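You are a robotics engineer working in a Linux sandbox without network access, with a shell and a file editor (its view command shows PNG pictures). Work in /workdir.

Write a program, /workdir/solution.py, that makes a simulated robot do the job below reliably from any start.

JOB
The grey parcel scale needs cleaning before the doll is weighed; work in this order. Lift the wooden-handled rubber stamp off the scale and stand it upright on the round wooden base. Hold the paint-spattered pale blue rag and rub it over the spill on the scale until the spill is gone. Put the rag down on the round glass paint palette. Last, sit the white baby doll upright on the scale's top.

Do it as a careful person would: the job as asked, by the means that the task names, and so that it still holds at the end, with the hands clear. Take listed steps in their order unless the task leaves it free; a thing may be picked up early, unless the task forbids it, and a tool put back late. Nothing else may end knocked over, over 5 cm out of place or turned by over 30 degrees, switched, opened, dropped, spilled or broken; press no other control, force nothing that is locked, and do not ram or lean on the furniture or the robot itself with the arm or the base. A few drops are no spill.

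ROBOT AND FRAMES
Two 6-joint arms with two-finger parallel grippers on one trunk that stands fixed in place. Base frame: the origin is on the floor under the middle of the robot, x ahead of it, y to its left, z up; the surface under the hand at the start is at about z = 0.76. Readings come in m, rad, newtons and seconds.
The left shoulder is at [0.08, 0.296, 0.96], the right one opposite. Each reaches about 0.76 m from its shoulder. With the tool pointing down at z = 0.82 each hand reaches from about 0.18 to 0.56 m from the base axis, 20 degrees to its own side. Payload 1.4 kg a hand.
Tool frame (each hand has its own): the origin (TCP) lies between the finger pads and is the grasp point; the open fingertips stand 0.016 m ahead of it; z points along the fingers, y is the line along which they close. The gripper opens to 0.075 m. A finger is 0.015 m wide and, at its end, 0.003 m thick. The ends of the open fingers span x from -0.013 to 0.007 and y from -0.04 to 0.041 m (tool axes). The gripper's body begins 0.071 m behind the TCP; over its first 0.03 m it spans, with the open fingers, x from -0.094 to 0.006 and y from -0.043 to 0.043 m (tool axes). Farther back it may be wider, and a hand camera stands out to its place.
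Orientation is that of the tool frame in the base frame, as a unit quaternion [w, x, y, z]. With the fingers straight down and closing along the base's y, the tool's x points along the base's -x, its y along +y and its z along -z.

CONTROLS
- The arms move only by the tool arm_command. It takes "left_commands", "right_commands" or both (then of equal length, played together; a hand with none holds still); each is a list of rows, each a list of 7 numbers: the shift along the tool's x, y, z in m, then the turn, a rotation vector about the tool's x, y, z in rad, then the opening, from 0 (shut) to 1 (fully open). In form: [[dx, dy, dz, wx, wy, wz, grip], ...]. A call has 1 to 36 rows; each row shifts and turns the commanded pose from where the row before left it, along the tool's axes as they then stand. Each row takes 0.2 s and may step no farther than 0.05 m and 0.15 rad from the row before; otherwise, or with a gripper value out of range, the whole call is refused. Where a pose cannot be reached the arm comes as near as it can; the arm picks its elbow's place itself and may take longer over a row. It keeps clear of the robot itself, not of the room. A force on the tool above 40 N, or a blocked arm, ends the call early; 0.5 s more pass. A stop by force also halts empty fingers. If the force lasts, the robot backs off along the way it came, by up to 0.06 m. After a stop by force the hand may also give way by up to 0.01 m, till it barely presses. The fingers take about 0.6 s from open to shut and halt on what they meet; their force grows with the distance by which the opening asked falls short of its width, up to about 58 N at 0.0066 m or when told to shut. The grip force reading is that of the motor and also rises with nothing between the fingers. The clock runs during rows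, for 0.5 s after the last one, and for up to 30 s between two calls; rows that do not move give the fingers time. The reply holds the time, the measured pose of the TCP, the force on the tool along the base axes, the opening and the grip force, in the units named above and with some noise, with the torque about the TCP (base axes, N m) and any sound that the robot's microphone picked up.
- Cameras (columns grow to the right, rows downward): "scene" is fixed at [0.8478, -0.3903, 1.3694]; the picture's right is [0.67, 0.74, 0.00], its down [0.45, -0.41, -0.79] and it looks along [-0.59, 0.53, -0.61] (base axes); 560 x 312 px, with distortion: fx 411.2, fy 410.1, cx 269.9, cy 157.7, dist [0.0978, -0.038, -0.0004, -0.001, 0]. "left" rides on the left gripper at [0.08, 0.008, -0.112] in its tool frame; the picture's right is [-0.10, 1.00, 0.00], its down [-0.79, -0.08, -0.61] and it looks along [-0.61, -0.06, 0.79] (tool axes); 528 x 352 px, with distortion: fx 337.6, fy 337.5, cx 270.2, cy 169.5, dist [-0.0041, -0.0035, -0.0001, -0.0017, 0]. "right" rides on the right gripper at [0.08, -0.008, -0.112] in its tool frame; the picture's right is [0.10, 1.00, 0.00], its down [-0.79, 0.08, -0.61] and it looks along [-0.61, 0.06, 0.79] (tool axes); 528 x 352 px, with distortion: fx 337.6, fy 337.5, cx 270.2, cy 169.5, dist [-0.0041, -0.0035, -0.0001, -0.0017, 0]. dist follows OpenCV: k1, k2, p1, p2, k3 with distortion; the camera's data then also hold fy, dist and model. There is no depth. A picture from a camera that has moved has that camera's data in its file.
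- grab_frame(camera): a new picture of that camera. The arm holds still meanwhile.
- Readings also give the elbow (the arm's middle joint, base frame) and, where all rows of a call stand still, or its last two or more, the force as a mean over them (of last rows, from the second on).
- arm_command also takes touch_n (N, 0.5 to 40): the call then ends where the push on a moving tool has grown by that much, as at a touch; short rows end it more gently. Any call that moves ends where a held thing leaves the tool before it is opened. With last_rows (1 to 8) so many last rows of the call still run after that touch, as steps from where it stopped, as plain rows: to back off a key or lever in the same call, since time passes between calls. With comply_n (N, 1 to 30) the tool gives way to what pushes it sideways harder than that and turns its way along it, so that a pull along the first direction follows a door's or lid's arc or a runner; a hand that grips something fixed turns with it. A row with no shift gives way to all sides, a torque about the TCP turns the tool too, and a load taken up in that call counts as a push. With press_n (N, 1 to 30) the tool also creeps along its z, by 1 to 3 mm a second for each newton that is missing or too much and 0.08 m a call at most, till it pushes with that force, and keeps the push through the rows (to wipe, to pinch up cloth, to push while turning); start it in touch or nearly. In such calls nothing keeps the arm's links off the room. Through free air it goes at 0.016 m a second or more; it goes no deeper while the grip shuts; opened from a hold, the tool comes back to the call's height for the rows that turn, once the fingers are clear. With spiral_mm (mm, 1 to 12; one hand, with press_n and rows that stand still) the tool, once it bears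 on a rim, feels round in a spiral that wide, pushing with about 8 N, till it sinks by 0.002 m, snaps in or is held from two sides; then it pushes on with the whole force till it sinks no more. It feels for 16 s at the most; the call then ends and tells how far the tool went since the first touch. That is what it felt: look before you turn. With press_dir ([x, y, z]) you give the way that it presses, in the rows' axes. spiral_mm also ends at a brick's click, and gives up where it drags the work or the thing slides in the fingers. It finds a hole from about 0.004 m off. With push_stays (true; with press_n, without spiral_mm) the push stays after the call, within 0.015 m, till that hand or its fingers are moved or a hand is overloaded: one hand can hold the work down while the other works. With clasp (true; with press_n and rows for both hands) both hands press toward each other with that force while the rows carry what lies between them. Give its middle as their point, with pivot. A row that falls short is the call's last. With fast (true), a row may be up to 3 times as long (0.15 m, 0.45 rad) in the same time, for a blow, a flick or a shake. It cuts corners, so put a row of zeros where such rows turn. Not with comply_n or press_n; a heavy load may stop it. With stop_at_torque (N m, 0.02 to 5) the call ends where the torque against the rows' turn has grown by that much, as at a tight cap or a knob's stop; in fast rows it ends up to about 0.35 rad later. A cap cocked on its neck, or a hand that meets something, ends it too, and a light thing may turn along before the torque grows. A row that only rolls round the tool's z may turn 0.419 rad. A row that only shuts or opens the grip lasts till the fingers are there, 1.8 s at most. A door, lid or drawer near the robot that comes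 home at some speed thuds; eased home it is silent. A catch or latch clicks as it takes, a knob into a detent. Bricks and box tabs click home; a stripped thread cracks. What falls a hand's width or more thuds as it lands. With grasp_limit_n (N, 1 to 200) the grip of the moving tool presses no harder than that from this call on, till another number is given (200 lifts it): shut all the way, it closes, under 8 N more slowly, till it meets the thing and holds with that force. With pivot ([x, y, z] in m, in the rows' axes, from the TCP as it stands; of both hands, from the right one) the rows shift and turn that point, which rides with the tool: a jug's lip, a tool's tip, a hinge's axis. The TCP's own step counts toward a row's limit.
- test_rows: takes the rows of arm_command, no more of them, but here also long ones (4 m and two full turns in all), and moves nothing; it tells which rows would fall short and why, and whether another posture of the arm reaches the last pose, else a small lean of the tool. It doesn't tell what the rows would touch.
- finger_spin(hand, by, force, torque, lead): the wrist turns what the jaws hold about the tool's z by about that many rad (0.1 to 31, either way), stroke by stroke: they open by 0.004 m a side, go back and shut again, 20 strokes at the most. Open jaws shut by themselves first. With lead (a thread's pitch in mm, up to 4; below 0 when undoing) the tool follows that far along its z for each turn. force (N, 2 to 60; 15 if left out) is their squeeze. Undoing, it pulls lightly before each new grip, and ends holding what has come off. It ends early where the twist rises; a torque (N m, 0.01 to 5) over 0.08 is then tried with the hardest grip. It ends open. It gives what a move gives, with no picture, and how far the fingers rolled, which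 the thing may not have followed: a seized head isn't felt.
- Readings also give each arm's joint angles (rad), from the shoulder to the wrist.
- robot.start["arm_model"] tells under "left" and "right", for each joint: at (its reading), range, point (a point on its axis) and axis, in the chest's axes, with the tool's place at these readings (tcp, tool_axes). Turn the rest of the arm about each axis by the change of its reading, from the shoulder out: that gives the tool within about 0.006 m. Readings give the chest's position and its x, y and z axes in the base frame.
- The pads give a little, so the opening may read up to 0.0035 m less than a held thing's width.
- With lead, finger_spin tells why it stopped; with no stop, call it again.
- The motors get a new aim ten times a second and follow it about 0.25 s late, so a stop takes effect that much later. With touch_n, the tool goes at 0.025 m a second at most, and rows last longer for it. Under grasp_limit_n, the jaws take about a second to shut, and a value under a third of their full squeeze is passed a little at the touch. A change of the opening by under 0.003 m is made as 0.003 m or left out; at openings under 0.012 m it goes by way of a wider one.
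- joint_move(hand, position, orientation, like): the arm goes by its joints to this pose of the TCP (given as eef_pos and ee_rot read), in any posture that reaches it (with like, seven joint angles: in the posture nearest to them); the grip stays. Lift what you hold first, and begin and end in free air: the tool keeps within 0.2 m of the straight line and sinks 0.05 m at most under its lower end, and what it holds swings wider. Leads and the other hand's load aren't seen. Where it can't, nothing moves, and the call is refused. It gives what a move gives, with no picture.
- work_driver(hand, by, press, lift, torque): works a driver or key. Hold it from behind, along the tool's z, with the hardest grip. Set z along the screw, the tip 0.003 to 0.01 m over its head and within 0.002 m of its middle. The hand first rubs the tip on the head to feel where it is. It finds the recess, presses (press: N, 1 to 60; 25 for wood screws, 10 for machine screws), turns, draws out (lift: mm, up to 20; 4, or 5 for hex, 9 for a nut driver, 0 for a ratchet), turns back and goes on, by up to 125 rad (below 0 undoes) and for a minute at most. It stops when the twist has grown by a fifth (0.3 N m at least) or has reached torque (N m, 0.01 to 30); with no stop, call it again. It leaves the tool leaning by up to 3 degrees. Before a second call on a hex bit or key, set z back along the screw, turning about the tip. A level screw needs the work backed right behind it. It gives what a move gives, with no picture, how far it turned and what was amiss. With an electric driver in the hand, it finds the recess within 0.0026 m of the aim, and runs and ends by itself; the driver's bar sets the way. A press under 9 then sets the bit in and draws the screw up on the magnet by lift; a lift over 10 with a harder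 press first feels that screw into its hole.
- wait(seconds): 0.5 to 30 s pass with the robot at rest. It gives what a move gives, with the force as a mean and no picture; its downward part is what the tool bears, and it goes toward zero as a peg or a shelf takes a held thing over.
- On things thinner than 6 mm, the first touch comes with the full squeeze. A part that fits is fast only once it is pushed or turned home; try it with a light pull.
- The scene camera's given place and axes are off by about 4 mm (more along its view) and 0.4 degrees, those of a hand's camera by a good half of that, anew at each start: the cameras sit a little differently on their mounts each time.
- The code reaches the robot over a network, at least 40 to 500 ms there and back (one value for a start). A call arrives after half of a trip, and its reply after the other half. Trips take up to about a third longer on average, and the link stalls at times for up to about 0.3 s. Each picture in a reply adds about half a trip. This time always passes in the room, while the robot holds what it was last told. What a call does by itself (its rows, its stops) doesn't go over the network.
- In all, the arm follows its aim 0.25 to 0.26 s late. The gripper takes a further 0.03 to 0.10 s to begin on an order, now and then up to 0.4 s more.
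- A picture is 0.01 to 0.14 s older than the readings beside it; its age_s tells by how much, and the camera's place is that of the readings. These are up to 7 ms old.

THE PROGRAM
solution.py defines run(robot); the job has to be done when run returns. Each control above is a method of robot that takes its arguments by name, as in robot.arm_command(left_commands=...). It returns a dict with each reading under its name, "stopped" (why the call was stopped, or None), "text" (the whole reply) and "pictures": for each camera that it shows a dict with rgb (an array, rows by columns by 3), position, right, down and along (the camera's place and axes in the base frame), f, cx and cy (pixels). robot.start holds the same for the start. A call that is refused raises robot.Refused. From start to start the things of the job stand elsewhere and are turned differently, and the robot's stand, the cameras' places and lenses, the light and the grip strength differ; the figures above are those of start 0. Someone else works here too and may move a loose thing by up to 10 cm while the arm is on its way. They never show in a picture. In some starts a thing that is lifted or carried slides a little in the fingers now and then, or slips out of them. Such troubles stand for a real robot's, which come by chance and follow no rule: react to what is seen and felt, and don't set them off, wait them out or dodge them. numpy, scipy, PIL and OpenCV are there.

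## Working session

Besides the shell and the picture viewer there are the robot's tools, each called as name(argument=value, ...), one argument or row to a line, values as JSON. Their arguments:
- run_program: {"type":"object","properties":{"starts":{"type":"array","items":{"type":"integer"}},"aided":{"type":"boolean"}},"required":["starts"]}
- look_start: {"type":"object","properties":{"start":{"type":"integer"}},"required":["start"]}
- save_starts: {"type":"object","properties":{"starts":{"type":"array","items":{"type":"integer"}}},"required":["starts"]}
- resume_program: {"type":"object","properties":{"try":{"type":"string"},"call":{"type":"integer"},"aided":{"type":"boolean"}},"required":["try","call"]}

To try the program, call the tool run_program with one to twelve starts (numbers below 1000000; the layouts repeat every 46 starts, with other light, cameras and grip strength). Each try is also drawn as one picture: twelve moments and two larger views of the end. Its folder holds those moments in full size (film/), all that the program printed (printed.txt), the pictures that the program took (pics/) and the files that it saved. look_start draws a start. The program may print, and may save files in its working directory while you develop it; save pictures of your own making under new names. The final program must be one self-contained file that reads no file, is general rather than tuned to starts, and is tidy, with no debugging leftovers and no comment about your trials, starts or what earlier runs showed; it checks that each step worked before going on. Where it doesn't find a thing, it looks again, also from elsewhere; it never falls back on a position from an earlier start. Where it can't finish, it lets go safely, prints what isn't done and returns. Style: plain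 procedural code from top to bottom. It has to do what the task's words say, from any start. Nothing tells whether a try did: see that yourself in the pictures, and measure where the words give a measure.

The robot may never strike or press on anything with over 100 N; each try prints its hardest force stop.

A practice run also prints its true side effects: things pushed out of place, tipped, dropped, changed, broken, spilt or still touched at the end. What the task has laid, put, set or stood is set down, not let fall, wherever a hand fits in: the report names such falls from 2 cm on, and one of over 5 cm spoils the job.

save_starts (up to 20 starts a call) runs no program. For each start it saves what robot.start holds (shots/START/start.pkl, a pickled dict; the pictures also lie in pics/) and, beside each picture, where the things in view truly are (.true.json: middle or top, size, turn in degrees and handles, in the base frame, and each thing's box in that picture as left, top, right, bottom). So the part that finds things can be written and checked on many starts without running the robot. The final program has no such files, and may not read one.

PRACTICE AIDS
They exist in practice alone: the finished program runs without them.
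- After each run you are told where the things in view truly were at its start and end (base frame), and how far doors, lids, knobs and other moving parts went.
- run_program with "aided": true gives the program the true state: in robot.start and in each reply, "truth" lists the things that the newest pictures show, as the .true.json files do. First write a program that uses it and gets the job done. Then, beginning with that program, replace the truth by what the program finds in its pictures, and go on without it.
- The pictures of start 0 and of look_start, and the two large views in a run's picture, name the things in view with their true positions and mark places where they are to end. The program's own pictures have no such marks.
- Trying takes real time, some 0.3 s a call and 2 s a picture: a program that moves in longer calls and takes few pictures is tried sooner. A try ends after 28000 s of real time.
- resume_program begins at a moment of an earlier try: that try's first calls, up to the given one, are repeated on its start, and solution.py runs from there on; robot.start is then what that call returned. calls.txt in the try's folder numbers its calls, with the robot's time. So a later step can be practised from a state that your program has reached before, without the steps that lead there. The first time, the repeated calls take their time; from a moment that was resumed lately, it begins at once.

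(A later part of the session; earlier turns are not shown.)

run_program(
  starts=[3104,3164,3163,3017,3146,3135,3051,3139,3010,3032,3136,3099],
)

```text
start 3104: the program ran to its end; ended at 214 s after 177 calls; force stops 0; side effects: none; picture: runs/046_start3104/film.png
truly, at the start (base frame, m): rubber stamp middle [0.343, 0.119, 0.817], turned -96.0 degrees; display base top [0.546, -0.043, 0.771], turned -42.0 degrees; paint rag middle [0.253, 0.358, 0.761], its own corners [[0.143, 0.451, 0.761], [0.158, 0.254, 0.761], [0.356, 0.268, 0.761], [0.341, 0.465, 0.761]], 100% lying open; glass lid palette middle [0.52, 0.313, 0.768], turned 87.0 degrees; baby doll middle [0.244, -0.174, 0.795], turned -171.0 degrees; parcel scale pan top [0.298, 0.12, 0.778], turned -90.0 degrees; doll head middle [0.244, -0.176, 0.86], turned to -0.0 degrees (shut 0.0, open 90.0); doll left arm middle [0.281, -0.187, 0.805], turned to -0.0 degrees (shut 0.0, open 60.0); parcel scale middle [0.28, 0.12, 0.769], turned -90.0 degrees; doll left leg middle [0.274, -0.201, 0.771], turned to -0.0 degrees (shut 0.0, open 80.0); doll right leg middle [0.224, -0.209, 0.771], turned to -0.0 degrees (shut 0.0, open 80.0); silicone finger cap middle [0.448, 0.508, 0.767], turned 161.0 degrees; moss bag middle [0.529, 0.09, 0.77]; silicone finger cap middle [0.5, 0.523, 0.767], turned -137.0 degrees; display base middle [0.546, -0.043, 0.766], turned -42.0 degrees; glue trimming middle [0.602, 0.188, 0.761], its own corners [[0.588, 0.201, 0.761], [0.603, 0.182, 0.761], [0.614, 0.18, 0.761], [0.615, 0.187, 0.761]], 100% lying open
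truly, at the end (base frame, m): rubber stamp middle [0.547, -0.048, 0.811], turned -123.0 degrees; display base top [0.546, -0.043, 0.771], turned -42.0 degrees; paint rag middle [0.519, 0.303, 0.786], its own corners [[0.565, 0.344, 0.773], [0.467, 0.297, 0.777], [0.494, 0.329, 0.775], [0.529, 0.349, 0.775]], 26% lying open; glass lid palette middle [0.52, 0.313, 0.768], turned 87.0 degrees; baby doll middle [0.303, 0.125, 0.813], turned -144.0 degrees; silicone finger cap middle [0.448, 0.508, 0.767], turned 161.0 degrees; doll head middle [0.304, 0.123, 0.878], turned to 2.4 degrees (shut 0.0, open 90.0); silicone finger cap middle [0.5, 0.523, 0.767], turned -137.0 degrees; doll left arm middle [0.342, 0.13, 0.823], turned to -0.0 degrees (shut 0.0, open 60.0); parcel scale middle [0.28, 0.12, 0.769], turned -90.0 degrees; doll right arm middle [0.285, 0.09, 0.823], turned to -0.0 degrees (shut 0.0, open 60.0); doll left leg middle [0.342, 0.115, 0.789], turned to 0.0 degrees (shut 0.0, open 80.0); doll right leg middle [0.3, 0.085, 0.789], turned to 0.0 degrees (shut 0.0, open 80.0); silicone finger cap middle [0.53, 0.601, 0.767], turned -161.0 degrees; glue gun trigger middle [0.563, 0.65, 0.777], turned to -0.0 degrees (shut 0.0, open 17.0)
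truly, parts that move: doll head turns from 0 (shut) to 90 (open) degrees: -0 at the start, -0 to 2.4 on the way, 2.4 at the end; doll left arm turns from 0 (shut) to 60 (open) degrees: -0 at the start, -0 to -0 on the way, -0 at the end; doll left leg turns from 0 (shut) to 80 (open) degrees: -0 at the start, -0 to -0 on the way, 0 at the end; doll right leg turns from 0 (shut) to 80 (open) degrees: -0 at the start, -0 to -0 on the way, 0 at the end; parcel scale tare button slides from 0 (shut) to 2 (open) mm: -0 at the start, -0 to -0 on the way, -0 at the end; doll right arm turns from 0 (shut) to 60 (open) degrees: -0 at the start, -0 to -0 on the way, -0 at the end; glue gun trigger turns from 0 (shut) to 17 (open) degrees: -0 at the start, -0 to -0 on the way, -0 at the end
Done: find the things
Done: stand the stamp on the wooden base
Done: wipe the spill off the scale
Done: put the rag on the palette
Done: sit the doll on the scale

start 3164: the program ran to its end; ended at 290 s after 186 calls; force stops 0; side effects: none; picture: runs/046_start3164/film.png
truly, at the start (base frame, m): rubber stamp middle [0.353, 0.137, 0.817], turned -63.0 degrees; display base top [0.407, -0.159, 0.771], turned -37.0 degrees; paint rag middle [0.253, 0.358, 0.761], its own corners [[0.143, 0.451, 0.761], [0.158, 0.254, 0.761], [0.356, 0.268, 0.761], [0.341, 0.465, 0.761]], 100% lying open; glass lid palette middle [0.52, 0.356, 0.768], turned -88.0 degrees; baby doll middle [0.215, -0.072, 0.795], turned -122.0 degrees; parcel scale pan top [0.298, 0.12, 0.778], turned -90.0 degrees; doll head middle [0.217, -0.073, 0.86], turned to -0.0 degrees (shut 0.0, open 90.0); doll left arm middle [0.249, -0.053, 0.805], turned to -0.0 degrees (shut 0.0, open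 60.0); doll left leg middle [0.255, -0.067, 0.771], turned to 0.0 degrees (shut 0.0, open 80.0); doll right arm middle [0.212, -0.111, 0.805], turned to -0.0 degrees (shut 0.0, open 60.0); parcel scale tare button middle [0.194, 0.065, 0.779], slid to -0.0 (shut 0.0, open 0.002); parcel scale middle [0.28, 0.12, 0.769], turned -90.0 degrees; doll right leg middle [0.228, -0.11, 0.771], turned to -0.0 degrees (shut 0.0, open 80.0); display base middle [0.407, -0.159, 0.766], turned -37.0 degrees; moss bag middle [0.529, 0.09, 0.77]; silicone finger cap middle [0.448, 0.507, 0.767], turned 161.0 degrees
truly, at the end (base frame, m): rubber stamp middle [0.402, -0.159, 0.811], turned -95.0 degrees; display base top [0.407, -0.159, 0.771], turned -37.0 degrees; paint rag middle [0.514, 0.356, 0.786], its own corners [[0.545, 0.376, 0.777], [0.49, 0.382, 0.774], [0.513, 0.344, 0.777], [0.598, 0.366, 0.769]], 27% lying open; glass lid palette middle [0.52, 0.356, 0.768], turned -88.0 degrees; baby doll middle [0.297, 0.118, 0.813], turned -117.0 degrees; parcel scale pan top [0.298, 0.12, 0.778], turned -90.0 degrees; silicone finger cap middle [0.448, 0.507, 0.767], turned 161.0 degrees; doll head middle [0.299, 0.117, 0.878], turned to -0.0 degrees (shut 0.0, open 90.0); doll left arm middle [0.329, 0.14, 0.823], turned to -0.0 degrees (shut 0.0, open 60.0); silicone finger cap middle [0.5, 0.523, 0.767], turned -137.0 degrees; doll left leg middle [0.337, 0.127, 0.789], turned to 0.0 degrees (shut 0.0, open 80.0); parcel scale middle [0.28, 0.12, 0.769], turned -90.0 degrees; doll right arm middle [0.298, 0.079, 0.823], turned to -0.0 degrees (shut 0.0, open 60.0); doll right leg middle [0.313, 0.081, 0.789], turned to 0.0 degrees (shut 0.0, open 80.0); display base middle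 [0.407, -0.159, 0.766], turned -37.0 degrees; parcel scale tare button middle [0.194, 0.065, 0.779], slid to -0.0 (shut 0.0, open 0.002)
truly, parts that move: doll head turns from 0 (shut) to 90 (open) degrees: -0 at the start, -0 to -0 on the way, -0 at the end; doll left arm turns from 0 (shut) to 60 (open) degrees: -0 at the start, -0 to -0 on the way, -0 at the end; doll left leg turns from 0 (shut) to 80 (open) degrees: 0 at the start, 0 to 0 on the way, 0 at the end; doll right arm turns from 0 (shut) to 60 (open) degrees: -0 at the start, -0 to -0 on the way, -0 at the end; parcel scale tare button slides from 0 (shut) to 2 (open) mm: -0 at the start, -0 to -0 on the way, -0 at the end; doll right leg turns from 0 (shut) to 80 (open) degrees: -0 at the start, -0 to -0 on the way, 0 at the end; glue gun trigger turns from 0 (shut) to 17 (open) degrees: -0 at the start, -0 to -0 on the way, -0 at the end
Done: find the things
Done: stand the stamp on the wooden base
Done: wipe the spill off the scale
Done: put the rag on the palette
Done: sit the doll on the scale

start 3163: the program ran to its end; ended at 223 s after 183 calls; force stops 0; side effects: none; picture: runs/046_start3163/film.png
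truly, at the start (base frame, m): rubber stamp middle [0.339, 0.16, 0.817], turned -14.0 degrees; display base top [0.434, 0.002, 0.771], turned -75.0 degrees; paint rag middle [0.253, 0.408, 0.761], its own corners [[0.143, 0.501, 0.761], [0.158, 0.304, 0.761], [0.356, 0.318, 0.761], [0.341, 0.515, 0.761]], 100% lying open; glass lid palette middle [0.478, 0.418, 0.768], turned -105.0 degrees; baby doll middle [0.277, -0.061, 0.795], turned -71.0 degrees; parcel scale pan top [0.298, 0.17, 0.778], turned -90.0 degrees; doll head middle [0.279, -0.06, 0.86], turned to -0.0 degrees (shut 0.0, open 90.0); doll left arm middle [0.283, -0.022, 0.805], turned to -0.0 degrees (shut 0.0, open 60.0); parcel scale tare button middle [0.194, 0.115, 0.779], slid to -0.0 (shut 0.0, open 0.002); doll left leg middle [0.298, -0.027, 0.771], turned to -0.0 degrees (shut 0.0, open 80.0); doll right arm middle [0.306, -0.088, 0.805], turned to -0.0 degrees (shut 0.0, open 60.0); parcel scale middle [0.28, 0.17, 0.769], turned -90.0 degrees; doll right leg middle [0.315, -0.075, 0.771], turned to -0.0 degrees (shut 0.0, open 80.0); display base middle [0.434, 0.002, 0.766], turned -75.0 degrees; moss bag middle [0.529, 0.14, 0.77]; silicone finger cap middle [0.448, 0.557, 0.767], turned 161.0 degrees
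truly, at the end (base frame, m): rubber stamp middle [0.433, 0.0, 0.811], turned -15.0 degrees; display base top [0.434, 0.002, 0.771], turned -75.0 degrees; paint rag middle [0.469, 0.413, 0.787], its own corners [[0.479, 0.4, 0.781], [0.453, 0.41, 0.78], [0.465, 0.415, 0.777], [0.551, 0.404, 0.77]], 24% lying open; glass lid palette middle [0.478, 0.418, 0.768], turned -105.0 degrees; baby doll middle [0.303, 0.173, 0.813], turned -55.0 degrees; parcel scale pan top [0.298, 0.17, 0.778], turned -90.0 degrees; doll left arm middle [0.298, 0.212, 0.823], turned to -0.0 degrees (shut 0.0, open 60.0); doll head middle [0.304, 0.175, 0.878], turned to -0.1 degrees (shut 0.0, open 90.0); doll left leg middle [0.313, 0.212, 0.789], turned to 0.0 degrees (shut 0.0, open 80.0); silicone finger cap middle [0.448, 0.557, 0.767], turned 161.0 degrees; parcel scale middle [0.28, 0.17, 0.769], turned -90.0 degrees; doll right arm middle [0.337, 0.156, 0.823], turned to -0.0 degrees (shut 0.0, open 60.0); doll right leg middle [0.343, 0.17, 0.789], turned to 0.0 degrees (shut 0.0, open 80.0); silicone finger cap middle [0.5, 0.573, 0.767], turned -137.0 degrees; silicone finger cap middle [0.53, 0.651, 0.767], turned -161.0 degrees
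truly, parts that move: doll head turns from 0 (shut) to 90 (open) degrees: -0 at the start, -0.1 to -0 on the way, -0.1 at the end; doll left arm turns from 0 (shut) to 60 (open) degrees: -0 at the start, -0 to -0 on the way, -0 at the end; parcel scale tare button slides from 0 (shut) to 2 (open) mm: -0 at the start, -0 to -0 on the way, -0 at the end; doll left leg turns from 0 (shut) to 80 (open) degrees: -0 at the start, -0 to -0 on the way, 0 at the end; doll right arm turns from 0 (shut) to 60 (open) degrees: -0 at the start, -0 to -0 on the way, -0 at the end; doll right leg turns from 0 (shut) to 80 (open) degrees: -0 at the start, -0 to -0 on the way, 0 at the end; glue gun trigger turns from 0 (shut) to 17 (open) degrees: -0 at the start, -0 to -0 on the way, -0 at the end; loaded glue stick slides from 0 (shut) to 110 (open) mm: 0 at the start, 0 to 0 on the way, 0 at the end
Done: find the things
Done: stand the stamp on the wooden base
Done: wipe the spill off the scale
Done: put the rag on the palette
Done: sit the doll on the scale

start 3017: the program ran to its end; ended at 290 s after 180 calls; force stops 0; side effects: none; picture: runs/046_start3017/film.png
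truly, at the start (base frame, m): rubber stamp middle [0.329, 0.119, 0.817], turned -10.0 degrees; display base top [0.49, -0.105, 0.771], turned 75.0 degrees; paint rag middle [0.253, 0.358, 0.761], its own corners [[0.143, 0.451, 0.761], [0.158, 0.254, 0.761], [0.356, 0.268, 0.761], [0.341, 0.465, 0.761]], 100% lying open; glass lid palette middle [0.492, 0.325, 0.768], turned -171.0 degrees; baby doll middle [0.251, -0.076, 0.795], turned -127.0 degrees; parcel scale pan top [0.298, 0.12, 0.778], turned -90.0 degrees; doll head middle [0.253, -0.077, 0.86], turned to 0.0 degrees (shut 0.0, open 90.0); doll left arm middle [0.286, -0.059, 0.805], turned to -0.0 degrees (shut 0.0, open 60.0); doll right arm middle [0.245, -0.115, 0.805], turned to -0.0 degrees (shut 0.0, open 60.0); doll left leg middle [0.291, -0.074, 0.771], turned to -0.0 degrees (shut 0.0, open 80.0); doll right leg middle [0.26, -0.115, 0.771], turned to 0.0 degrees (shut 0.0, open 80.0); parcel scale middle [0.28, 0.12, 0.769], turned -90.0 degrees; display base middle [0.49, -0.105, 0.766], turned 75.0 degrees; moss bag middle [0.529, 0.09, 0.77]; silicone finger cap middle [0.448, 0.507, 0.767], turned 161.0 degrees; silicone finger cap middle [0.5, 0.523, 0.767], turned -137.0 degrees
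truly, at the end (base frame, m): rubber stamp middle [0.492, -0.103, 0.811], turned -44.0 degrees; display base top [0.49, -0.105, 0.771], turned 75.0 degrees; paint rag middle [0.476, 0.342, 0.786], its own corners [[0.505, 0.377, 0.773], [0.433, 0.375, 0.77], [0.495, 0.301, 0.776], [0.538, 0.383, 0.77]], 28% lying open; glass lid palette middle [0.492, 0.325, 0.768], turned -171.0 degrees; baby doll middle [0.295, 0.119, 0.813], turned -114.0 degrees; silicone finger cap middle [0.448, 0.507, 0.767], turned 161.0 degrees; doll head middle [0.297, 0.118, 0.878], turned to -0.1 degrees (shut 0.0, open 90.0); silicone finger cap middle [0.5, 0.523, 0.767], turned -137.0 degrees; doll left arm middle [0.326, 0.143, 0.823], turned to -0.0 degrees (shut 0.0, open 60.0); doll left leg middle [0.334, 0.129, 0.789], turned to 0.0 degrees (shut 0.0, open 80.0); parcel scale middle [0.28, 0.12, 0.769], turned -90.0 degrees; silicone finger cap middle [0.53, 0.601, 0.767], turned -161.0 degrees; doll right arm middle [0.298, 0.079, 0.823], turned to -0.0 degrees (shut 0.0, open 60.0); doll right leg middle [0.313, 0.083, 0.789], turned to 0.0 degrees (shut 0.0, open 80.0); parcel scale tare button middle [0.194, 0.065, 0.779], slid to -0.0 (shut 0.0, open 0.002); glue gun trigger middle [0.563, 0.649, 0.777], turned to -0.0 degrees (shut 0.0, open 17.0)
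truly, parts that move: doll head turns from 0 (shut) to 90 (open) degrees: 0 at the start, -0.1 to 0 on the way, -0.1 at the end; doll left arm turns from 0 (shut) to 60 (open) degrees: -0 at the start, -0 to -0 on the way, -0 at the end; doll right arm turns from 0 (shut) to 60 (open) degrees: -0 at the start, -0 to -0 on the way, -0 at the end; doll left leg turns from 0 (shut) to 80 (open) degrees: -0 at the start, -0 to -0 on the way, 0 at the end; doll right leg turns from 0 (shut) to 80 (open) degrees: 0 at the start, 0 to 0 on the way, 0 at the end; parcel scale tare button slides from 0 (shut) to 2 (open) mm: -0 at the start, -0 to -0 on the way, -0 at the end; glue gun trigger turns from 0 (shut) to 17 (open) degrees: -0 at the start, -0 to -0 on the way, -0 at the end; glue gun switch slides from 0 (shut) to 8 (open) mm: 8 at the start, 8 to 8 on the way, 8 at the end
Done: find the things
Done: stand the stamp on the wooden base
Done: wipe the spill off the scale
Done: put the rag on the palette
Done: sit the doll on the scale

start 3146: the program ran to its end; ended at 298 s after 197 calls; force stops 0; side effects: doll tipped; picture: runs/046_start3146/film.png
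truly, at the start (base frame, m): rubber stamp middle [0.347, 0.159, 0.817], turned -106.0 degrees; display base top [0.516, -0.058, 0.771], turned -72.0 degrees; paint rag middle [0.253, 0.408, 0.761], its own corners [[0.143, 0.501, 0.761], [0.158, 0.304, 0.761], [0.356, 0.318, 0.761], [0.341, 0.515, 0.761]], 100% lying open; glass lid palette middle [0.491, 0.389, 0.768], turned 122.0 degrees; baby doll middle [0.377, -0.168, 0.795], turned -44.0 degrees; parcel scale pan top [0.298, 0.17, 0.778], turned -90.0 degrees; parcel scale tare button middle [0.194, 0.115, 0.779], slid to -0.0 (shut 0.0, open 0.002); parcel scale middle [0.28, 0.17, 0.769], turned -90.0 degrees; doll left arm middle [0.365, -0.131, 0.805], turned to -0.0 degrees (shut 0.0, open 60.0); doll head middle [0.378, -0.167, 0.86], turned to 0.0 degrees (shut 0.0, open 90.0); doll left leg middle [0.38, -0.128, 0.771], turned to -0.0 degrees (shut 0.0, open 80.0); doll right arm middle [0.415, -0.179, 0.805], turned to -0.0 degrees (shut 0.0, open 60.0); doll right leg middle [0.417, -0.164, 0.771], turned to -0.0 degrees (shut 0.0, open 80.0); silicone finger cap middle [0.448, 0.557, 0.767], turned 161.0 degrees; moss bag middle [0.529, 0.14, 0.77]; display base middle [0.516, -0.058, 0.766], turned -72.0 degrees
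truly, at the end (base frame, m): rubber stamp middle [0.508, -0.062, 0.811], turned -169.0 degrees; display base top [0.516, -0.058, 0.771], turned -72.0 degrees; paint rag middle [0.487, 0.395, 0.785], its own corners [[0.517, 0.401, 0.778], [0.454, 0.435, 0.773], [0.479, 0.395, 0.777], [0.535, 0.356, 0.773]], 32% lying open; glass lid palette middle [0.491, 0.389, 0.768], turned 122.0 degrees; baby doll middle [0.305, -0.173, 0.785], turned -45.0 degrees; parcel scale pan top [0.298, 0.17, 0.778], turned -90.0 degrees; doll head middle [0.259, -0.217, 0.793], turned to 0.1 degrees (shut 0.0, open 90.0); silicone finger cap middle [0.448, 0.557, 0.767], turned 161.0 degrees; doll right arm middle [0.32, -0.199, 0.812], turned to -0.0 degrees (shut 0.0, open 60.0); parcel scale middle [0.28, 0.17, 0.769], turned -90.0 degrees; doll right leg middle [0.337, -0.166, 0.819], turned to 0.0 degrees (shut 0.0, open 80.0); silicone finger cap middle [0.5, 0.573, 0.767], turned -137.0 degrees; doll left leg middle [0.302, -0.131, 0.806], turned to 0.0 degrees (shut 0.0, open 80.0); parcel scale tare button middle [0.194, 0.115, 0.779], slid to -0.0 (shut 0.0, open 0.002); silicone finger cap middle [0.53, 0.651, 0.767], turned -161.0 degrees
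truly, parts that move: parcel scale tare button slides from 0 (shut) to 2 (open) mm: -0 at the start, -0 to -0 on the way, -0 at the end; doll left arm turns from 0 (shut) to 60 (open) degrees: -0 at the start, -0 to -0 on the way, -0 at the end; doll head turns from 0 (shut) to 90 (open) degrees: 0 at the start, 0 to 0.1 on the way, 0.1 at the end; doll left leg turns from 0 (shut) to 80 (open) degrees: -0 at the start, -0 to -0 on the way, 0 at the end; doll right arm turns from 0 (shut) to 60 (open) degrees: -0 at the start, -0 to -0 on the way, -0 at the end; doll right leg turns from 0 (shut) to 80 (open) degrees: -0 at the start, -0 to -0 on the way, 0 at the end; glue gun trigger turns from 0 (shut) to 17 (open) degrees: -0 at the start, -0 to -0 on the way, -0 at the end; glue gun stand turns from 70 (shut) to 0 (open) degrees: 0 at the start, 0 to 0 on the way, 0 at the end
Done: find the things
Done: stand the stamp on the wooden base
Done: wipe the spill off the scale
Done: put the rag on the palette
Not done: sit the doll on the scale

start 3135: the program ran to its end; ended at 283 s after 233 calls; force stops 0; side effects: none; picture: runs/046_start3135/film.png
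truly, at the start (base frame, m): rubber stamp middle [0.509, 0.059, 0.817], turned 3.0 degrees; display base top [0.555, -0.183, 0.771], turned -66.0 degrees; paint rag middle [0.403, 0.308, 0.761], its own corners [[0.293, 0.401, 0.761], [0.308, 0.204, 0.761], [0.506, 0.218, 0.761], [0.491, 0.415, 0.761]], 100% lying open; glass lid palette middle [0.641, 0.302, 0.768], turned 90.0 degrees; baby doll middle [0.325, -0.243, 0.795], turned -10.0 degrees; parcel scale pan top [0.448, 0.07, 0.778], turned -90.0 degrees; doll head middle [0.325, -0.241, 0.86], turned to -0.0 degrees (shut 0.0, open 90.0); doll left arm middle [0.294, -0.219, 0.805], turned to -0.0 degrees (shut 0.0, open 60.0); doll right arm middle [0.362, -0.231, 0.805], turned to -0.0 degrees (shut 0.0, open 60.0); doll left leg middle [0.305, -0.208, 0.771], turned to 0.0 degrees (shut 0.0, open 80.0); doll right leg middle [0.356, -0.217, 0.771], turned to 0.0 degrees (shut 0.0, open 80.0); parcel scale tare button middle [0.344, 0.015, 0.779], slid to -0.0 (shut 0.0, open 0.002); parcel scale middle [0.43, 0.07, 0.769], turned -90.0 degrees; display base middle [0.555, -0.183, 0.766], turned -66.0 degrees; moss bag middle [0.679, 0.04, 0.77]
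truly, at the end (base frame, m): rubber stamp middle [0.56, -0.179, 0.811], turned -24.0 degrees; display base top [0.555, -0.183, 0.771], turned -66.0 degrees; paint rag middle [0.652, 0.302, 0.787], its own corners [[0.623, 0.308, 0.776], [0.63, 0.301, 0.779], [0.691, 0.275, 0.774], [0.729, 0.303, 0.765]], 25% lying open; glass lid palette middle [0.641, 0.302, 0.768], turned 90.0 degrees; baby doll middle [0.457, 0.073, 0.813], turned 23.0 degrees; parcel scale pan top [0.448, 0.07, 0.778], turned -90.0 degrees; silicone finger cap middle [0.598, 0.458, 0.767], turned 161.0 degrees; doll left arm middle [0.418, 0.076, 0.823], turned to -0.0 degrees (shut 0.0, open 60.0)
truly, parts that move: doll head turns from 0 (shut) to 90 (open) degrees: -0 at the start, -0 to 0.1 on the way, 0.1 at the end; doll left arm turns from 0 (shut) to 60 (open) degrees: -0 at the start, -0 to -0 on the way, -0 at the end; doll right arm turns from 0 (shut) to 60 (open) degrees: -0 at the start, -0 to -0 on the way, -0 at the end; doll left leg turns from 0 (shut) to 80 (open) degrees: 0 at the start, 0 to 0 on the way, 0 at the end; doll right leg turns from 0 (shut) to 80 (open) degrees: 0 at the start, 0 to 0 on the way, 0 at the end; parcel scale tare button slides from 0 (shut) to 2 (open) mm: -0 at the start, -0 to -0 on the way, -0 at the end; glue gun trigger turns from 0 (shut) to 17 (open) degrees: -0 at the start, -0 to -0 on the way, -0 at the end
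Done: find the things
Done: stand the stamp on the wooden base
Done: wipe the spill off the scale
Done: put the rag on the palette
Done: sit the doll on the scale

start 3051: the program ran to its end; ended at 236 s after 192 calls; force stops 0; side effects: none; picture: runs/046_start3051/film.png
truly, at the start (base frame, m): rubber stamp middle [0.398, 0.17, 0.817], turned -90.0 degrees; display base top [0.499, -0.031, 0.771], turned -10.0 degrees; paint rag middle [0.303, 0.408, 0.761], its own corners [[0.193, 0.501, 0.761], [0.208, 0.304, 0.761], [0.406, 0.318, 0.761], [0.391, 0.515, 0.761]], 100% lying open; glass lid palette middle [0.537, 0.373, 0.768], turned 84.0 degrees; baby doll middle [0.309, -0.028, 0.795], turned -147.0 degrees; parcel scale pan top [0.348, 0.17, 0.778], turned -90.0 degrees; doll head middle [0.31, -0.03, 0.86], turned to 0.0 degrees (shut 0.0, open 90.0); doll right arm middle [0.29, -0.062, 0.805], turned to -0.0 degrees (shut 0.0, open 60.0); doll left arm middle [0.348, -0.024, 0.805], turned to -0.0 degrees (shut 0.0, open 60.0); parcel scale tare button middle [0.244, 0.115, 0.779], slid to -0.0 (shut 0.0, open 0.002); doll right leg middle [0.305, -0.068, 0.771], turned to -0.0 degrees (shut 0.0, open 80.0); doll left leg middle [0.347, -0.04, 0.771], turned to -0.0 degrees (shut 0.0, open 80.0); parcel scale middle [0.33, 0.17, 0.769], turned -90.0 degrees; display base middle [0.499, -0.031, 0.766], turned -10.0 degrees; moss bag middle [0.579, 0.14, 0.77]; silicone finger cap middle [0.498, 0.557, 0.767], turned 161.0 degrees
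truly, at the end (base frame, m): rubber stamp middle [0.503, -0.036, 0.811], turned -77.0 degrees; display base top [0.499, -0.031, 0.771], turned -10.0 degrees; paint rag middle [0.542, 0.38, 0.784], its own corners [[0.536, 0.417, 0.774], [0.498, 0.332, 0.773], [0.581, 0.404, 0.774], [0.577, 0.393, 0.774]], 31% lying open; glass lid palette middle [0.537, 0.373, 0.768], turned 84.0 degrees; baby doll middle [0.356, 0.187, 0.813], turned -135.0 degrees; doll head middle [0.357, 0.185, 0.878], turned to -0.2 degrees (shut 0.0, open 90.0); doll left arm middle [0.393, 0.198, 0.823], turned to -0.0 degrees (shut 0.0, open 60.0); doll right arm middle [0.344, 0.15, 0.823], turned to -0.0 degrees (shut 0.0, open 60.0); parcel scale middle [0.33, 0.17, 0.769], turned -90.0 degrees; doll left leg middle [0.396, 0.183, 0.789], turned to 0.0 degrees (shut 0.0, open 80.0); doll right leg middle [0.359, 0.147, 0.789], turned to 0.0 degrees (shut 0.0, open 80.0); silicone finger cap middle [0.498, 0.557, 0.767], turned 161.0 degrees; silicone finger cap middle [0.55, 0.573, 0.767], turned -137.0 degrees
truly, parts that move: doll head turns from 0 (shut) to 90 (open) degrees: 0 at the start, -0.2 to 0 on the way, -0.2 at the end; doll right arm turns from 0 (shut) to 60 (open) degrees: -0 at the start, -0 to -0 on the way, -0 at the end; doll left arm turns from 0 (shut) to 60 (open) degrees: -0 at the start, -0 to -0 on the way, -0 at the end; parcel scale tare button slides from 0 (shut) to 2 (open) mm: -0 at the start, -0 to -0 on the way, -0 at the end; doll right leg turns from 0 (shut) to 80 (open) degrees: -0 at the start, -0 to -0 on the way, 0 at the end; doll left leg turns from 0 (shut) to 80 (open) degrees: -0 at the start, -0 to -0 on the way, 0 at the end; glue gun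 trigger turns from 0 (shut) to 17 (open) degrees: -0 at the start, -0 to -0 on the way, -0 at the end
Done: find the things
Done: stand the stamp on the wooden base
Done: wipe the spill off the scale
Done: put the rag on the palette
Done: sit the doll on the scale

start 3139: the program ran to its end; ended at 298 s after 192 calls; force stops 0; side effects: none; picture: runs/046_start3139/film.png
truly, at the start (base frame, m): rubber stamp middle [0.342, 0.062, 0.817], turned 57.0 degrees; display base top [0.498, -0.195, 0.771], turned -130.0 degrees; paint rag middle [0.253, 0.308, 0.761], its own corners [[0.143, 0.401, 0.761], [0.158, 0.204, 0.761], [0.356, 0.218, 0.761], [0.341, 0.415, 0.761]], 100% lying open; glass lid palette middle [0.515, 0.254, 0.768], turned 176.0 degrees; baby doll middle [0.269, -0.201, 0.795], turned 130.0 degrees; parcel scale pan top [0.298, 0.07, 0.778], turned -90.0 degrees; doll head middle [0.267, -0.202, 0.86], turned to -0.0 degrees (shut 0.0, open 90.0); doll right arm middle [0.233, -0.186, 0.805], turned to -0.0 degrees (shut 0.0, open 60.0); parcel scale middle [0.28, 0.07, 0.769], turned -90.0 degrees; doll left arm middle [0.277, -0.239, 0.805], turned to -0.0 degrees (shut 0.0, open 60.0); doll right leg middle [0.229, -0.201, 0.771], turned to 0.0 degrees (shut 0.0, open 80.0); doll left leg middle [0.262, -0.241, 0.771], turned to 0.0 degrees (shut 0.0, open 80.0); display base middle [0.498, -0.195, 0.766], turned -130.0 degrees; moss bag middle [0.529, 0.04, 0.77]; silicone finger cap middle [0.448, 0.457, 0.767], turned 161.0 degrees; silicone finger cap middle [0.5, 0.473, 0.767], turned -137.0 degrees
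truly, at the end (base frame, m): rubber stamp middle [0.495, -0.196, 0.811], turned 22.0 degrees; display base top [0.498, -0.195, 0.771], turned -130.0 degrees; paint rag middle [0.499, 0.269, 0.788], its own corners [[0.462, 0.237, 0.773], [0.482, 0.229, 0.775], [0.563, 0.3, 0.771], [0.538, 0.299, 0.773]], 23% lying open; glass lid palette middle [0.515, 0.254, 0.768], turned 176.0 degrees; baby doll middle [0.305, 0.063, 0.813], turned -152.0 degrees; parcel scale pan top [0.298, 0.07, 0.778], turned -90.0 degrees; silicone finger cap middle [0.448, 0.457, 0.767], turned 161.0 degrees; silicone finger cap middle [0.5, 0.473, 0.767], turned -137.0 degrees; doll head middle [0.306, 0.062, 0.878], turned to 0.0 degrees (shut 0.0, open 90.0); doll left arm middle [0.344, 0.064, 0.823], turned to -0.0 degrees (shut 0.0, open 60.0); parcel scale middle [0.28, 0.07, 0.769], turned -90.0 degrees; doll left leg middle [0.342, 0.048, 0.789], turned to 0.0 degrees (shut 0.0, open 80.0)
truly, parts that move: doll head turns from 0 (shut) to 90 (open) degrees: -0 at the start, -0 to -0 on the way, 0 at the end; doll right arm turns from 0 (shut) to 60 (open) degrees: -0 at the start, -0 to -0 on the way, -0 at the end; doll left arm turns from 0 (shut) to 60 (open) degrees: -0 at the start, -0 to -0 on the way, -0 at the end; doll right leg turns from 0 (shut) to 80 (open) degrees: 0 at the start, 0 to 0 on the way, 0 at the end; doll left leg turns from 0 (shut) to 80 (open) degrees: 0 at the start, 0 to 0 on the way, 0 at the end; parcel scale tare button slides from 0 (shut) to 2 (open) mm: -0 at the start, -0 to -0 on the way, -0 at the end; glue gun trigger turns from 0 (shut) to 17 (open) degrees: -0 at the start, -0 to -0 on the way, -0 at the end; glue gun switch slides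 from 0 (shut) to 8 (open) mm: 8 at the start, 8 to 8 on the way, 8 at the end
Done: find the things
Done: stand the stamp on the wooden base
Done: wipe the spill off the scale
Done: put the rag on the palette
Done: sit the doll on the scale

start 3010: the program ran to its end; ended at 306 s after 200 calls; force stops 0; side effects: none; picture: runs/046_start3010/film.png
truly, at the start (base frame, m): rubber stamp middle [0.385, 0.124, 0.817], turned -126.0 degrees; display base top [0.614, -0.122, 0.771], turned -95.0 degrees; paint rag middle [0.303, 0.358, 0.761], its own corners [[0.193, 0.451, 0.761], [0.208, 0.254, 0.761], [0.406, 0.268, 0.761], [0.391, 0.465, 0.761]], 100% lying open; glass lid palette middle [0.513, 0.39, 0.768], turned -178.0 degrees; baby doll middle [0.219, -0.078, 0.795], turned -114.0 degrees; parcel scale pan top [0.348, 0.12, 0.778], turned -90.0 degrees; doll head middle [0.221, -0.079, 0.86], turned to -0.0 degrees (shut 0.0, open 90.0); doll left arm middle [0.25, -0.054, 0.805], turned to -0.0 degrees (shut 0.0, open 60.0); doll right arm middle [0.222, -0.117, 0.805], turned to -0.0 degrees (shut 0.0, open 60.0); doll left leg middle [0.258, -0.067, 0.771], turned to -0.0 degrees (shut 0.0, open 80.0); parcel scale tare button middle [0.244, 0.065, 0.779], slid to -0.0 (shut 0.0, open 0.002); doll right leg middle [0.237, -0.114, 0.771], turned to -0.0 degrees (shut 0.0, open 80.0); parcel scale middle [0.33, 0.12, 0.769], turned -90.0 degrees; moss bag middle [0.579, 0.09, 0.77]; silicone finger cap middle [0.498, 0.507, 0.767], turned 161.0 degrees; display base middle [0.614, -0.122, 0.766], turned -95.0 degrees
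truly, at the end (base frame, m): rubber stamp middle [0.624, -0.119, 0.811], turned -160.0 degrees; display base top [0.614, -0.122, 0.771], turned -95.0 degrees; paint rag middle [0.489, 0.417, 0.785], its own corners [[0.483, 0.401, 0.775], [0.47, 0.378, 0.775], [0.496, 0.458, 0.77], [0.489, 0.501, 0.761]], 22% lying open; glass lid palette middle [0.513, 0.39, 0.768], turned -178.0 degrees; baby doll middle [0.349, 0.122, 0.813], turned -112.0 degrees; doll head middle [0.351, 0.121, 0.878], turned to -0.1 degrees (shut 0.0, open 90.0); silicone finger cap middle [0.498, 0.507, 0.767], turned 161.0 degrees; doll left arm middle [0.379, 0.147, 0.823], turned to -0.0 degrees (shut 0.0, open 60.0); parcel scale middle [0.33, 0.12, 0.769], turned -90.0 degrees; doll left leg middle [0.388, 0.133, 0.789], turned to 0.0 degrees (shut 0.0, open 80.0); doll right arm middle [0.353, 0.083, 0.823], turned to -0.0 degrees (shut 0.0, open 60.0); doll right leg middle [0.368, 0.086, 0.789], turned to 0.0 degrees (shut 0.0, open 80.0)
truly, parts that move: doll head turns from 0 (shut) to 90 (open) degrees: -0 at the start, -0.1 to -0 on the way, -0.1 at the end; doll left arm turns from 0 (shut) to 60 (open) degrees: -0 at the start, -0 to -0 on the way, -0 at the end; doll right arm turns from 0 (shut) to 60 (open) degrees: -0 at the start, -0 to -0 on the way, -0 at the end; doll left leg turns from 0 (shut) to 80 (open) degrees: -0 at the start, -0 to -0 on the way, 0 at the end; parcel scale tare button slides from 0 (shut) to 2 (open) mm: -0 at the start, -0 to -0 on the way, -0 at the end; doll right leg turns from 0 (shut) to 80 (open) degrees: -0 at the start, -0 to -0 on the way, 0 at the end; glue gun trigger turns from 0 (shut) to 17 (open) degrees: -0 at the start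, -0 to -0 on the way, -0 at the end; loaded glue stick slides from 0 (shut) to 110 (open) mm: 0 at the start, 0 to 0 on the way, 0 at the end
Done: find the things
Done: stand the stamp on the wooden base
Done: wipe the spill off the scale
Done: put the rag on the palette
Done: sit the doll on the scale

start 3032: the program ran to its end; ended at 301 s after 198 calls; force stops 0; side effects: none; picture: runs/046_start3032/film.png
truly, at the start (base frame, m): rubber stamp middle [0.353, 0.183, 0.817], turned -52.0 degrees; display base top [0.401, -0.019, 0.771], turned 114.0 degrees; paint rag middle [0.253, 0.408, 0.761], its own corners [[0.143, 0.501, 0.761], [0.158, 0.304, 0.761], [0.356, 0.318, 0.761], [0.341, 0.515, 0.761]], 100% lying open; glass lid palette middle [0.48, 0.391, 0.768], turned -121.0 degrees; baby doll middle [0.29, -0.157, 0.795], turned 136.0 degrees; parcel scale pan top [0.298, 0.17, 0.778], turned -90.0 degrees; parcel scale tare button middle [0.194, 0.115, 0.779], slid to -0.0 (shut 0.0, open 0.002); parcel scale middle [0.28, 0.17, 0.769], turned -90.0 degrees; doll head middle [0.288, -0.159, 0.86], turned to -0.0 degrees (shut 0.0, open 90.0); display base middle [0.401, -0.019, 0.766], turned 114.0 degrees; doll right arm middle [0.252, -0.146, 0.805], turned to -0.0 degrees (shut 0.0, open 60.0); doll right leg middle [0.25, -0.162, 0.771], turned to -0.0 degrees (shut 0.0, open 80.0); doll left arm middle [0.302, -0.194, 0.805], turned to -0.0 degrees (shut 0.0, open 60.0); moss bag middle [0.529, 0.14, 0.77]; silicone finger cap middle [0.448, 0.557, 0.767], turned 161.0 degrees; yarn comb middle [0.67, 0.01, 0.762], turned -82.0 degrees
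truly, at the end (base frame, m): rubber stamp middle [0.396, -0.016, 0.811], turned -86.0 degrees; display base top [0.401, -0.019, 0.771], turned 114.0 degrees; paint rag middle [0.481, 0.391, 0.786], its own corners [[0.518, 0.399, 0.777], [0.441, 0.377, 0.774], [0.448, 0.393, 0.775], [0.518, 0.399, 0.779]], 30% lying open; glass lid palette middle [0.48, 0.391, 0.768], turned -121.0 degrees; baby doll middle [0.303, 0.171, 0.813], turned 166.0 degrees; parcel scale pan top [0.298, 0.17, 0.778], turned -90.0 degrees; doll head middle [0.302, 0.169, 0.878], turned to -0.1 degrees (shut 0.0, open 90.0); doll right arm middle [0.265, 0.162, 0.823], turned to -0.0 degrees (shut 0.0, open 60.0); parcel scale middle [0.28, 0.17, 0.769], turned -90.0 degrees; doll left arm middle [0.332, 0.145, 0.823], turned to -0.0 degrees (shut 0.0, open 60.0); silicone finger cap middle [0.448, 0.557, 0.767], turned 161.0 degrees; doll left leg middle [0.32, 0.135, 0.789], turned to 0.0 degrees (shut 0.0, open 80.0); parcel scale tare button middle [0.194, 0.115, 0.779], slid to -0.0 (shut 0.0, open 0.002); silicone finger cap middle [0.5, 0.573, 0.767], turned -137.0 degrees; silicone finger cap middle [0.53, 0.651, 0.767], turned -161.0 degrees
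truly, parts that move: parcel scale tare button slides from 0 (shut) to 2 (open) mm: -0 at the start, -0 to -0 on the way, -0 at the end; doll head turns from 0 (shut) to 90 (open) degrees: -0 at the start, -0.1 to -0 on the way, -0.1 at the end; doll right arm turns from 0 (shut) to 60 (open) degrees: -0 at the start, -0 to -0 on the way, -0 at the end; doll right leg turns from 0 (shut) to 80 (open) degrees: -0 at the start, -0 to -0 on the way, 0 at the end; doll left arm turns from 0 (shut) to 60 (open) degrees: -0 at the start, -0 to -0 on the way, -0 at the end; doll left leg turns from 0 (shut) to 80 (open) degrees: -0 at the start, -0 to -0 on the way, 0 at the end; glue gun trigger turns from 0 (shut) to 17 (open) degrees: -0 at the start, -0 to -0 on the way, -0 at the end; glue gun stand turns from 70 (shut) to 0 (open) degrees: 0 at the start, 0 to 0 on the way, 0 at the end
Done: find the things
Done: stand the stamp on the wooden base
Done: wipe the spill off the scale
Done: put the rag on the palette
Done: sit the doll on the scale

start 3136: the program ran to its end; ended at 215 s after 172 calls; force stops 0; side effects: none; picture: runs/046_start3136/film.png
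truly, at the start (base frame, m): rubber stamp middle [0.416, 0.079, 0.817], turned 15.0 degrees; display base top [0.459, -0.21, 0.771], turned 145.0 degrees; paint rag middle [0.303, 0.308, 0.761], its own corners [[0.193, 0.401, 0.761], [0.208, 0.204, 0.761], [0.406, 0.218, 0.761], [0.391, 0.415, 0.761]], 100% lying open; glass lid palette middle [0.543, 0.276, 0.768], turned 172.0 degrees; baby doll middle [0.25, -0.112, 0.795], turned 6.0 degrees; parcel scale pan top [0.348, 0.07, 0.778], turned -90.0 degrees; doll head middle [0.25, -0.11, 0.86], turned to 0.0 degrees (shut 0.0, open 90.0); doll right arm middle [0.283, -0.09, 0.805], turned to -0.0 degrees (shut 0.0, open 60.0); doll left arm middle [0.214, -0.097, 0.805], turned to -0.0 degrees (shut 0.0, open 60.0); doll right leg middle [0.272, -0.079, 0.771], turned to 0.0 degrees (shut 0.0, open 80.0); parcel scale tare button middle [0.244, 0.015, 0.779], slid to -0.0 (shut 0.0, open 0.002); doll left leg middle [0.221, -0.084, 0.771], turned to 0.0 degrees (shut 0.0, open 80.0); parcel scale middle [0.33, 0.07, 0.769], turned -90.0 degrees; display base middle [0.459, -0.21, 0.766], turned 145.0 degrees; moss bag middle [0.579, 0.04, 0.77]; silicone finger cap middle [0.498, 0.457, 0.767], turned 161.0 degrees
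truly, at the end (base frame, m): rubber stamp middle [0.457, -0.209, 0.811], turned -18.0 degrees; display base top [0.459, -0.21, 0.771], turned 145.0 degrees; paint rag middle [0.543, 0.273, 0.783], its own corners [[0.482, 0.252, 0.771], [0.513, 0.236, 0.773], [0.588, 0.243, 0.773], [0.622, 0.28, 0.769]], 31% lying open; glass lid palette middle [0.543, 0.276, 0.768], turned 172.0 degrees; baby doll middle [0.348, 0.067, 0.813], turned 13.0 degrees; parcel scale pan top [0.348, 0.07, 0.778], turned -90.0 degrees; silicone finger cap middle [0.498, 0.457, 0.767], turned 161.0 degrees; doll head middle [0.348, 0.068, 0.878], turned to 0.1 degrees (shut 0.0, open 90.0); doll left leg middle [0.317, 0.091, 0.789], turned to 0.0 degrees (shut 0.0, open 80.0); silicone finger cap middle [0.55, 0.473, 0.767], turned -137.0 degrees; doll right arm middle [0.378, 0.092, 0.823], turned to -0.0 degrees (shut 0.0, open 60.0); doll right leg middle [0.367, 0.102, 0.789], turned to 0.0 degrees (shut 0.0, open 80.0); display base middle [0.459, -0.21, 0.766], turned 145.0 degrees; parcel scale middle [0.33, 0.07, 0.769], turned -90.0 degrees; silicone finger cap middle [0.58, 0.551, 0.767], turned -161.0 degrees
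truly, parts that move: doll head turns from 0 (shut) to 90 (open) degrees: 0 at the start, 0 to 0.1 on the way, 0.1 at the end; doll right arm turns from 0 (shut) to 60 (open) degrees: -0 at the start, -0 to -0 on the way, -0 at the end; doll left arm turns from 0 (shut) to 60 (open) degrees: -0 at the start, -0 to -0 on the way, -0 at the end; doll right leg turns from 0 (shut) to 80 (open) degrees: 0 at the start, 0 to 0 on the way, 0 at the end; parcel scale tare button slides from 0 (shut) to 2 (open) mm: -0 at the start, -0 to -0 on the way, -0 at the end; doll left leg turns from 0 (shut) to 80 (open) degrees: 0 at the start, 0 to 0 on the way, 0 at the end; glue gun trigger turns from 0 (shut) to 17 (open) degrees: -0 at the start, -0 to -0 on the way, -0 at the end
Done: find the things
Done: stand the stamp on the wooden base
Done: wipe the spill off the scale
Done: put the rag on the palette
Done: sit the doll on the scale

start 3099: the program ran to its end; ended at 289 s after 174 calls; force stops 0; side effects: none; picture: runs/046_start3099/film.png
truly, at the start (base frame, m): rubber stamp middle [0.339, 0.131, 0.817], turned 94.0 degrees; display base top [0.524, -0.14, 0.771], turned 81.0 degrees; paint rag middle [0.253, 0.358, 0.761], its own corners [[0.143, 0.451, 0.761], [0.158, 0.254, 0.761], [0.356, 0.268, 0.761], [0.341, 0.465, 0.761]], 100% lying open; glass lid palette middle [0.495, 0.369, 0.768], turned -13.0 degrees; baby doll middle [0.357, -0.217, 0.795], turned -52.0 degrees; parcel scale pan top [0.298, 0.12, 0.778], turned -90.0 degrees; parcel scale middle [0.28, 0.12, 0.769], turned -90.0 degrees; doll head middle [0.359, -0.216, 0.86], turned to -0.0 degrees (shut 0.0, open 90.0); doll left arm middle [0.35, -0.178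, 0.805], turned to -0.0 degrees (shut 0.0, open 60.0); doll left leg middle [0.366, -0.178, 0.771], turned to -0.0 degrees (shut 0.0, open 80.0); doll right arm middle [0.393, -0.233, 0.805], turned to -0.0 degrees (shut 0.0, open 60.0); doll right leg middle [0.397, -0.218, 0.771], turned to -0.0 degrees (shut 0.0, open 80.0); moss bag middle [0.529, 0.09, 0.77]; display base middle [0.524, -0.14, 0.766], turned 81.0 degrees; silicone finger cap middle [0.448, 0.507, 0.767], turned 161.0 degrees; silicone finger cap middle [0.5, 0.523, 0.767], turned -137.0 degrees
truly, at the end (base frame, m): rubber stamp middle [0.519, -0.139, 0.811], turned 41.0 degrees; display base top [0.524, -0.14, 0.771], turned 81.0 degrees; paint rag middle [0.496, 0.362, 0.786], its own corners [[0.504, 0.337, 0.775], [0.442, 0.378, 0.774], [0.48, 0.396, 0.775], [0.543, 0.285, 0.761]], 28% lying open; glass lid palette middle [0.495, 0.369, 0.768], turned -13.0 degrees; baby doll middle [0.299, 0.118, 0.813], turned -5.0 degrees; parcel scale pan top [0.298, 0.12, 0.778], turned -90.0 degrees; silicone finger cap middle [0.448, 0.507, 0.767], turned 161.0 degrees; doll left arm middle [0.266, 0.139, 0.823], turned to -0.0 degrees (shut 0.0, open 60.0); doll head middle [0.299, 0.12, 0.878], turned to -0.0 degrees (shut 0.0, open 90.0); doll left leg middle [0.276, 0.151, 0.789], turned to -0.0 degrees (shut 0.0, open 80.0); doll right arm middle [0.335, 0.133, 0.823], turned to -0.0 degrees (shut 0.0, open 60.0); silicone finger cap middle [0.5, 0.523, 0.767], turned -137.0 degrees; doll right leg middle [0.327, 0.147, 0.789], turned to -0.0 degrees (shut 0.0, open 80.0); parcel scale middle [0.28, 0.12, 0.769], turned -90.0 degrees; silicone finger cap middle [0.53, 0.601, 0.767], turned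 -161.0 degrees; parcel scale tare button middle [0.194, 0.065, 0.779], slid to -0.0 (shut 0.0, open 0.002)
truly, parts that move: doll head turns from 0 (shut) to 90 (open) degrees: -0 at the start, -0 to -0 on the way, -0 at the end; doll left arm turns from 0 (shut) to 60 (open) degrees: -0 at the start, -0 to -0 on the way, -0 at the end; doll left leg turns from 0 (shut) to 80 (open) degrees: -0 at the start, -0 to -0 on the way, -0 at the end; doll right arm turns from 0 (shut) to 60 (open) degrees: -0 at the start, -0 to -0 on the way, -0 at the end; doll right leg turns from 0 (shut) to 80 (open) degrees: -0 at the start, -0 to -0 on the way, -0 at the end; parcel scale tare button slides from 0 (shut) to 2 (open) mm: -0 at the start, -0 to -0 on the way, -0 at the end; loaded glue stick slides from 0 (shut) to 110 (open) mm: 0 at the start, 0 to 0 on the way, 0 at the end; glue gun stand turns from 70 (shut) to 0 (open) degrees: 0 at the start, 0 to 0 on the way, 0 at the end
Done: find the things
Done: stand the stamp on the wooden base
Done: wipe the spill off the scale
Done: put the rag on the palette
Done: sit the doll on the scale
```

```bash
cd /workdir; awk '/stand_on right doll/{f=1} f' runs/046_start3146/log.txt | cut -c1-190 | head -60
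```

```text
 204.6 > stand_on right doll scale 0.035
 204.6  > find scale right
 209.0   spot scale #28 right [0.283, 0.168, 0.779, 0.003] r [0.83] other 0.09 shift [-1  3  0] err None 0.5s
 209.0  < find view 
 209.0  > find doll right
 212.4   spot doll #29 right [0.381, -0.163, 0.853, -0.0] r [0.75] other None shift [ 1 -1  0] err None 0.6s
 212.4  < find view 
 212.4  > plan_carry right doll scale
 212.4  < plan_carry (0.489,<(3, 3)>) tcp [0.31, -0.189, 0.975] op 0.075 0.0 Fz 2.6
 212.4  > grasp right doll <(3, 3)>
 215.8   spot doll #30 right [0.379, -0.163, 0.852, 0.0] r [0.81] other None shift [-2  0  0] err None 0.7s
 218.5   spot doll #31 right [0.378, -0.16, 0.853, 0.0] r [0.7] other 0.37 shift [-1  2  1] err None 0.9s
 221.5   spot doll #32 right [0.375, -0.16, 0.855, 0.0] r [0.64] other 0.19 shift [-3  1  2] err None 1.0s
 226.0   spot doll #33 right [0.37, -0.161, 0.859, -0.0] r [0.63] other None shift [-5 -1  4] err None 0.9s
 230.5   spot doll #34 right [0.378, -0.159, 0.855, -0.0] r [0.6] other None shift [ 7  1 -4] err None 1.0s
 233.7  < grasp True tcp [0.368, -0.162, 0.856] op 0.0548 30.2 Fz -0.4 
 233.7  > carry_over right scale 0.489 [-0.014, 0.001, 0.003]
 236.3   > look_past_load right scale 0.489 0.900
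 241.4    STOP right doll None ['stopped in row 5 (right hand): the held thing left the tool; the commanded pose is now the measured one'] [0.347, -0.085, 0.907] 0.0
 241.4   < look_past_load False tcp [0.347, -0.085, 0.907] op 0.0 39.4 Fz 0.0
 241.4  < carry_over False tcp [0.347, -0.085, 0.907] op 0.0 39.4 Fz 0.0 
 241.4  > stands_on right doll scale 0.035
 241.4   > find scale right
 245.0    spot scale #35 right [0.283, 0.168, 0.778, 0.003] r [0.83] other 0.14 shift [0 0 0] err None 0.5s
 245.0   < find view 
 245.0   MISS doll #35 right  r [0] other 0.35 shift None err None 0.5s
 245.0  < stands_on False tcp [0.218, 0.033, 0.982] op 0.0748 0.0 Fz -3.9
 245.0  > find scale right
 247.5   spot scale #36 right [0.284, 0.168, 0.778, 0.002] r [0.82] other 0.09 shift [1 0 0] err None 0.5s
 247.5  < find view 
 247.5  > find doll right
 250.6   MISS doll #37 right  r [0] other 0.28 shift None err None 0.7s
 252.9   MISS doll #38 right  r [0] other 0.26 shift None err None 0.7s
 256.1   MISS doll #39 right  r [0] other 0.18 shift None err None 0.7s
 259.1   MISS doll #40 right  r [0] other 0.26 shift None err None 0.7s
 261.5   MISS doll #41 right  r [0] other 0.31 shift None err None 0.7s
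 264.3   MISS doll #42 right  r [0] other 0.24 shift None err None 0.6s
 267.3   MISS doll #43 right  r [0] other 0.52 shift None err None 0.8s
 270.5   MISS doll #44 right  r [0] other 0.45 shift None err None 0.6s
 274.4   MISS doll #45 right  r [0] other 0.54 shift None err None 0.6s
 277.1   MISS doll #46 right  r [0] other 0.33 shift None err None 0.6s
 281.0   MISS doll #47 right  r [0] other 0.32 shift None err None 0.7s
 284.7   MISS doll #48 right  r [0] other 0.34 shift None err None 0.7s
 288.9   MISS doll #49 right  r [0] other 0.31 shift None err None 0.6s
 291.5   MISS doll #50 right  r [0] other 0.31 shift None err None 0.6s
 294.2   MISS doll #51 right  r [0] other 0.24 shift None err None 0.7s
 294.2  < find None 
 294.2 < stand_on False tcp [0.42, -0.4, 0.979] op 0.0748 0.2 Fz -4.5
 297.4 END
```

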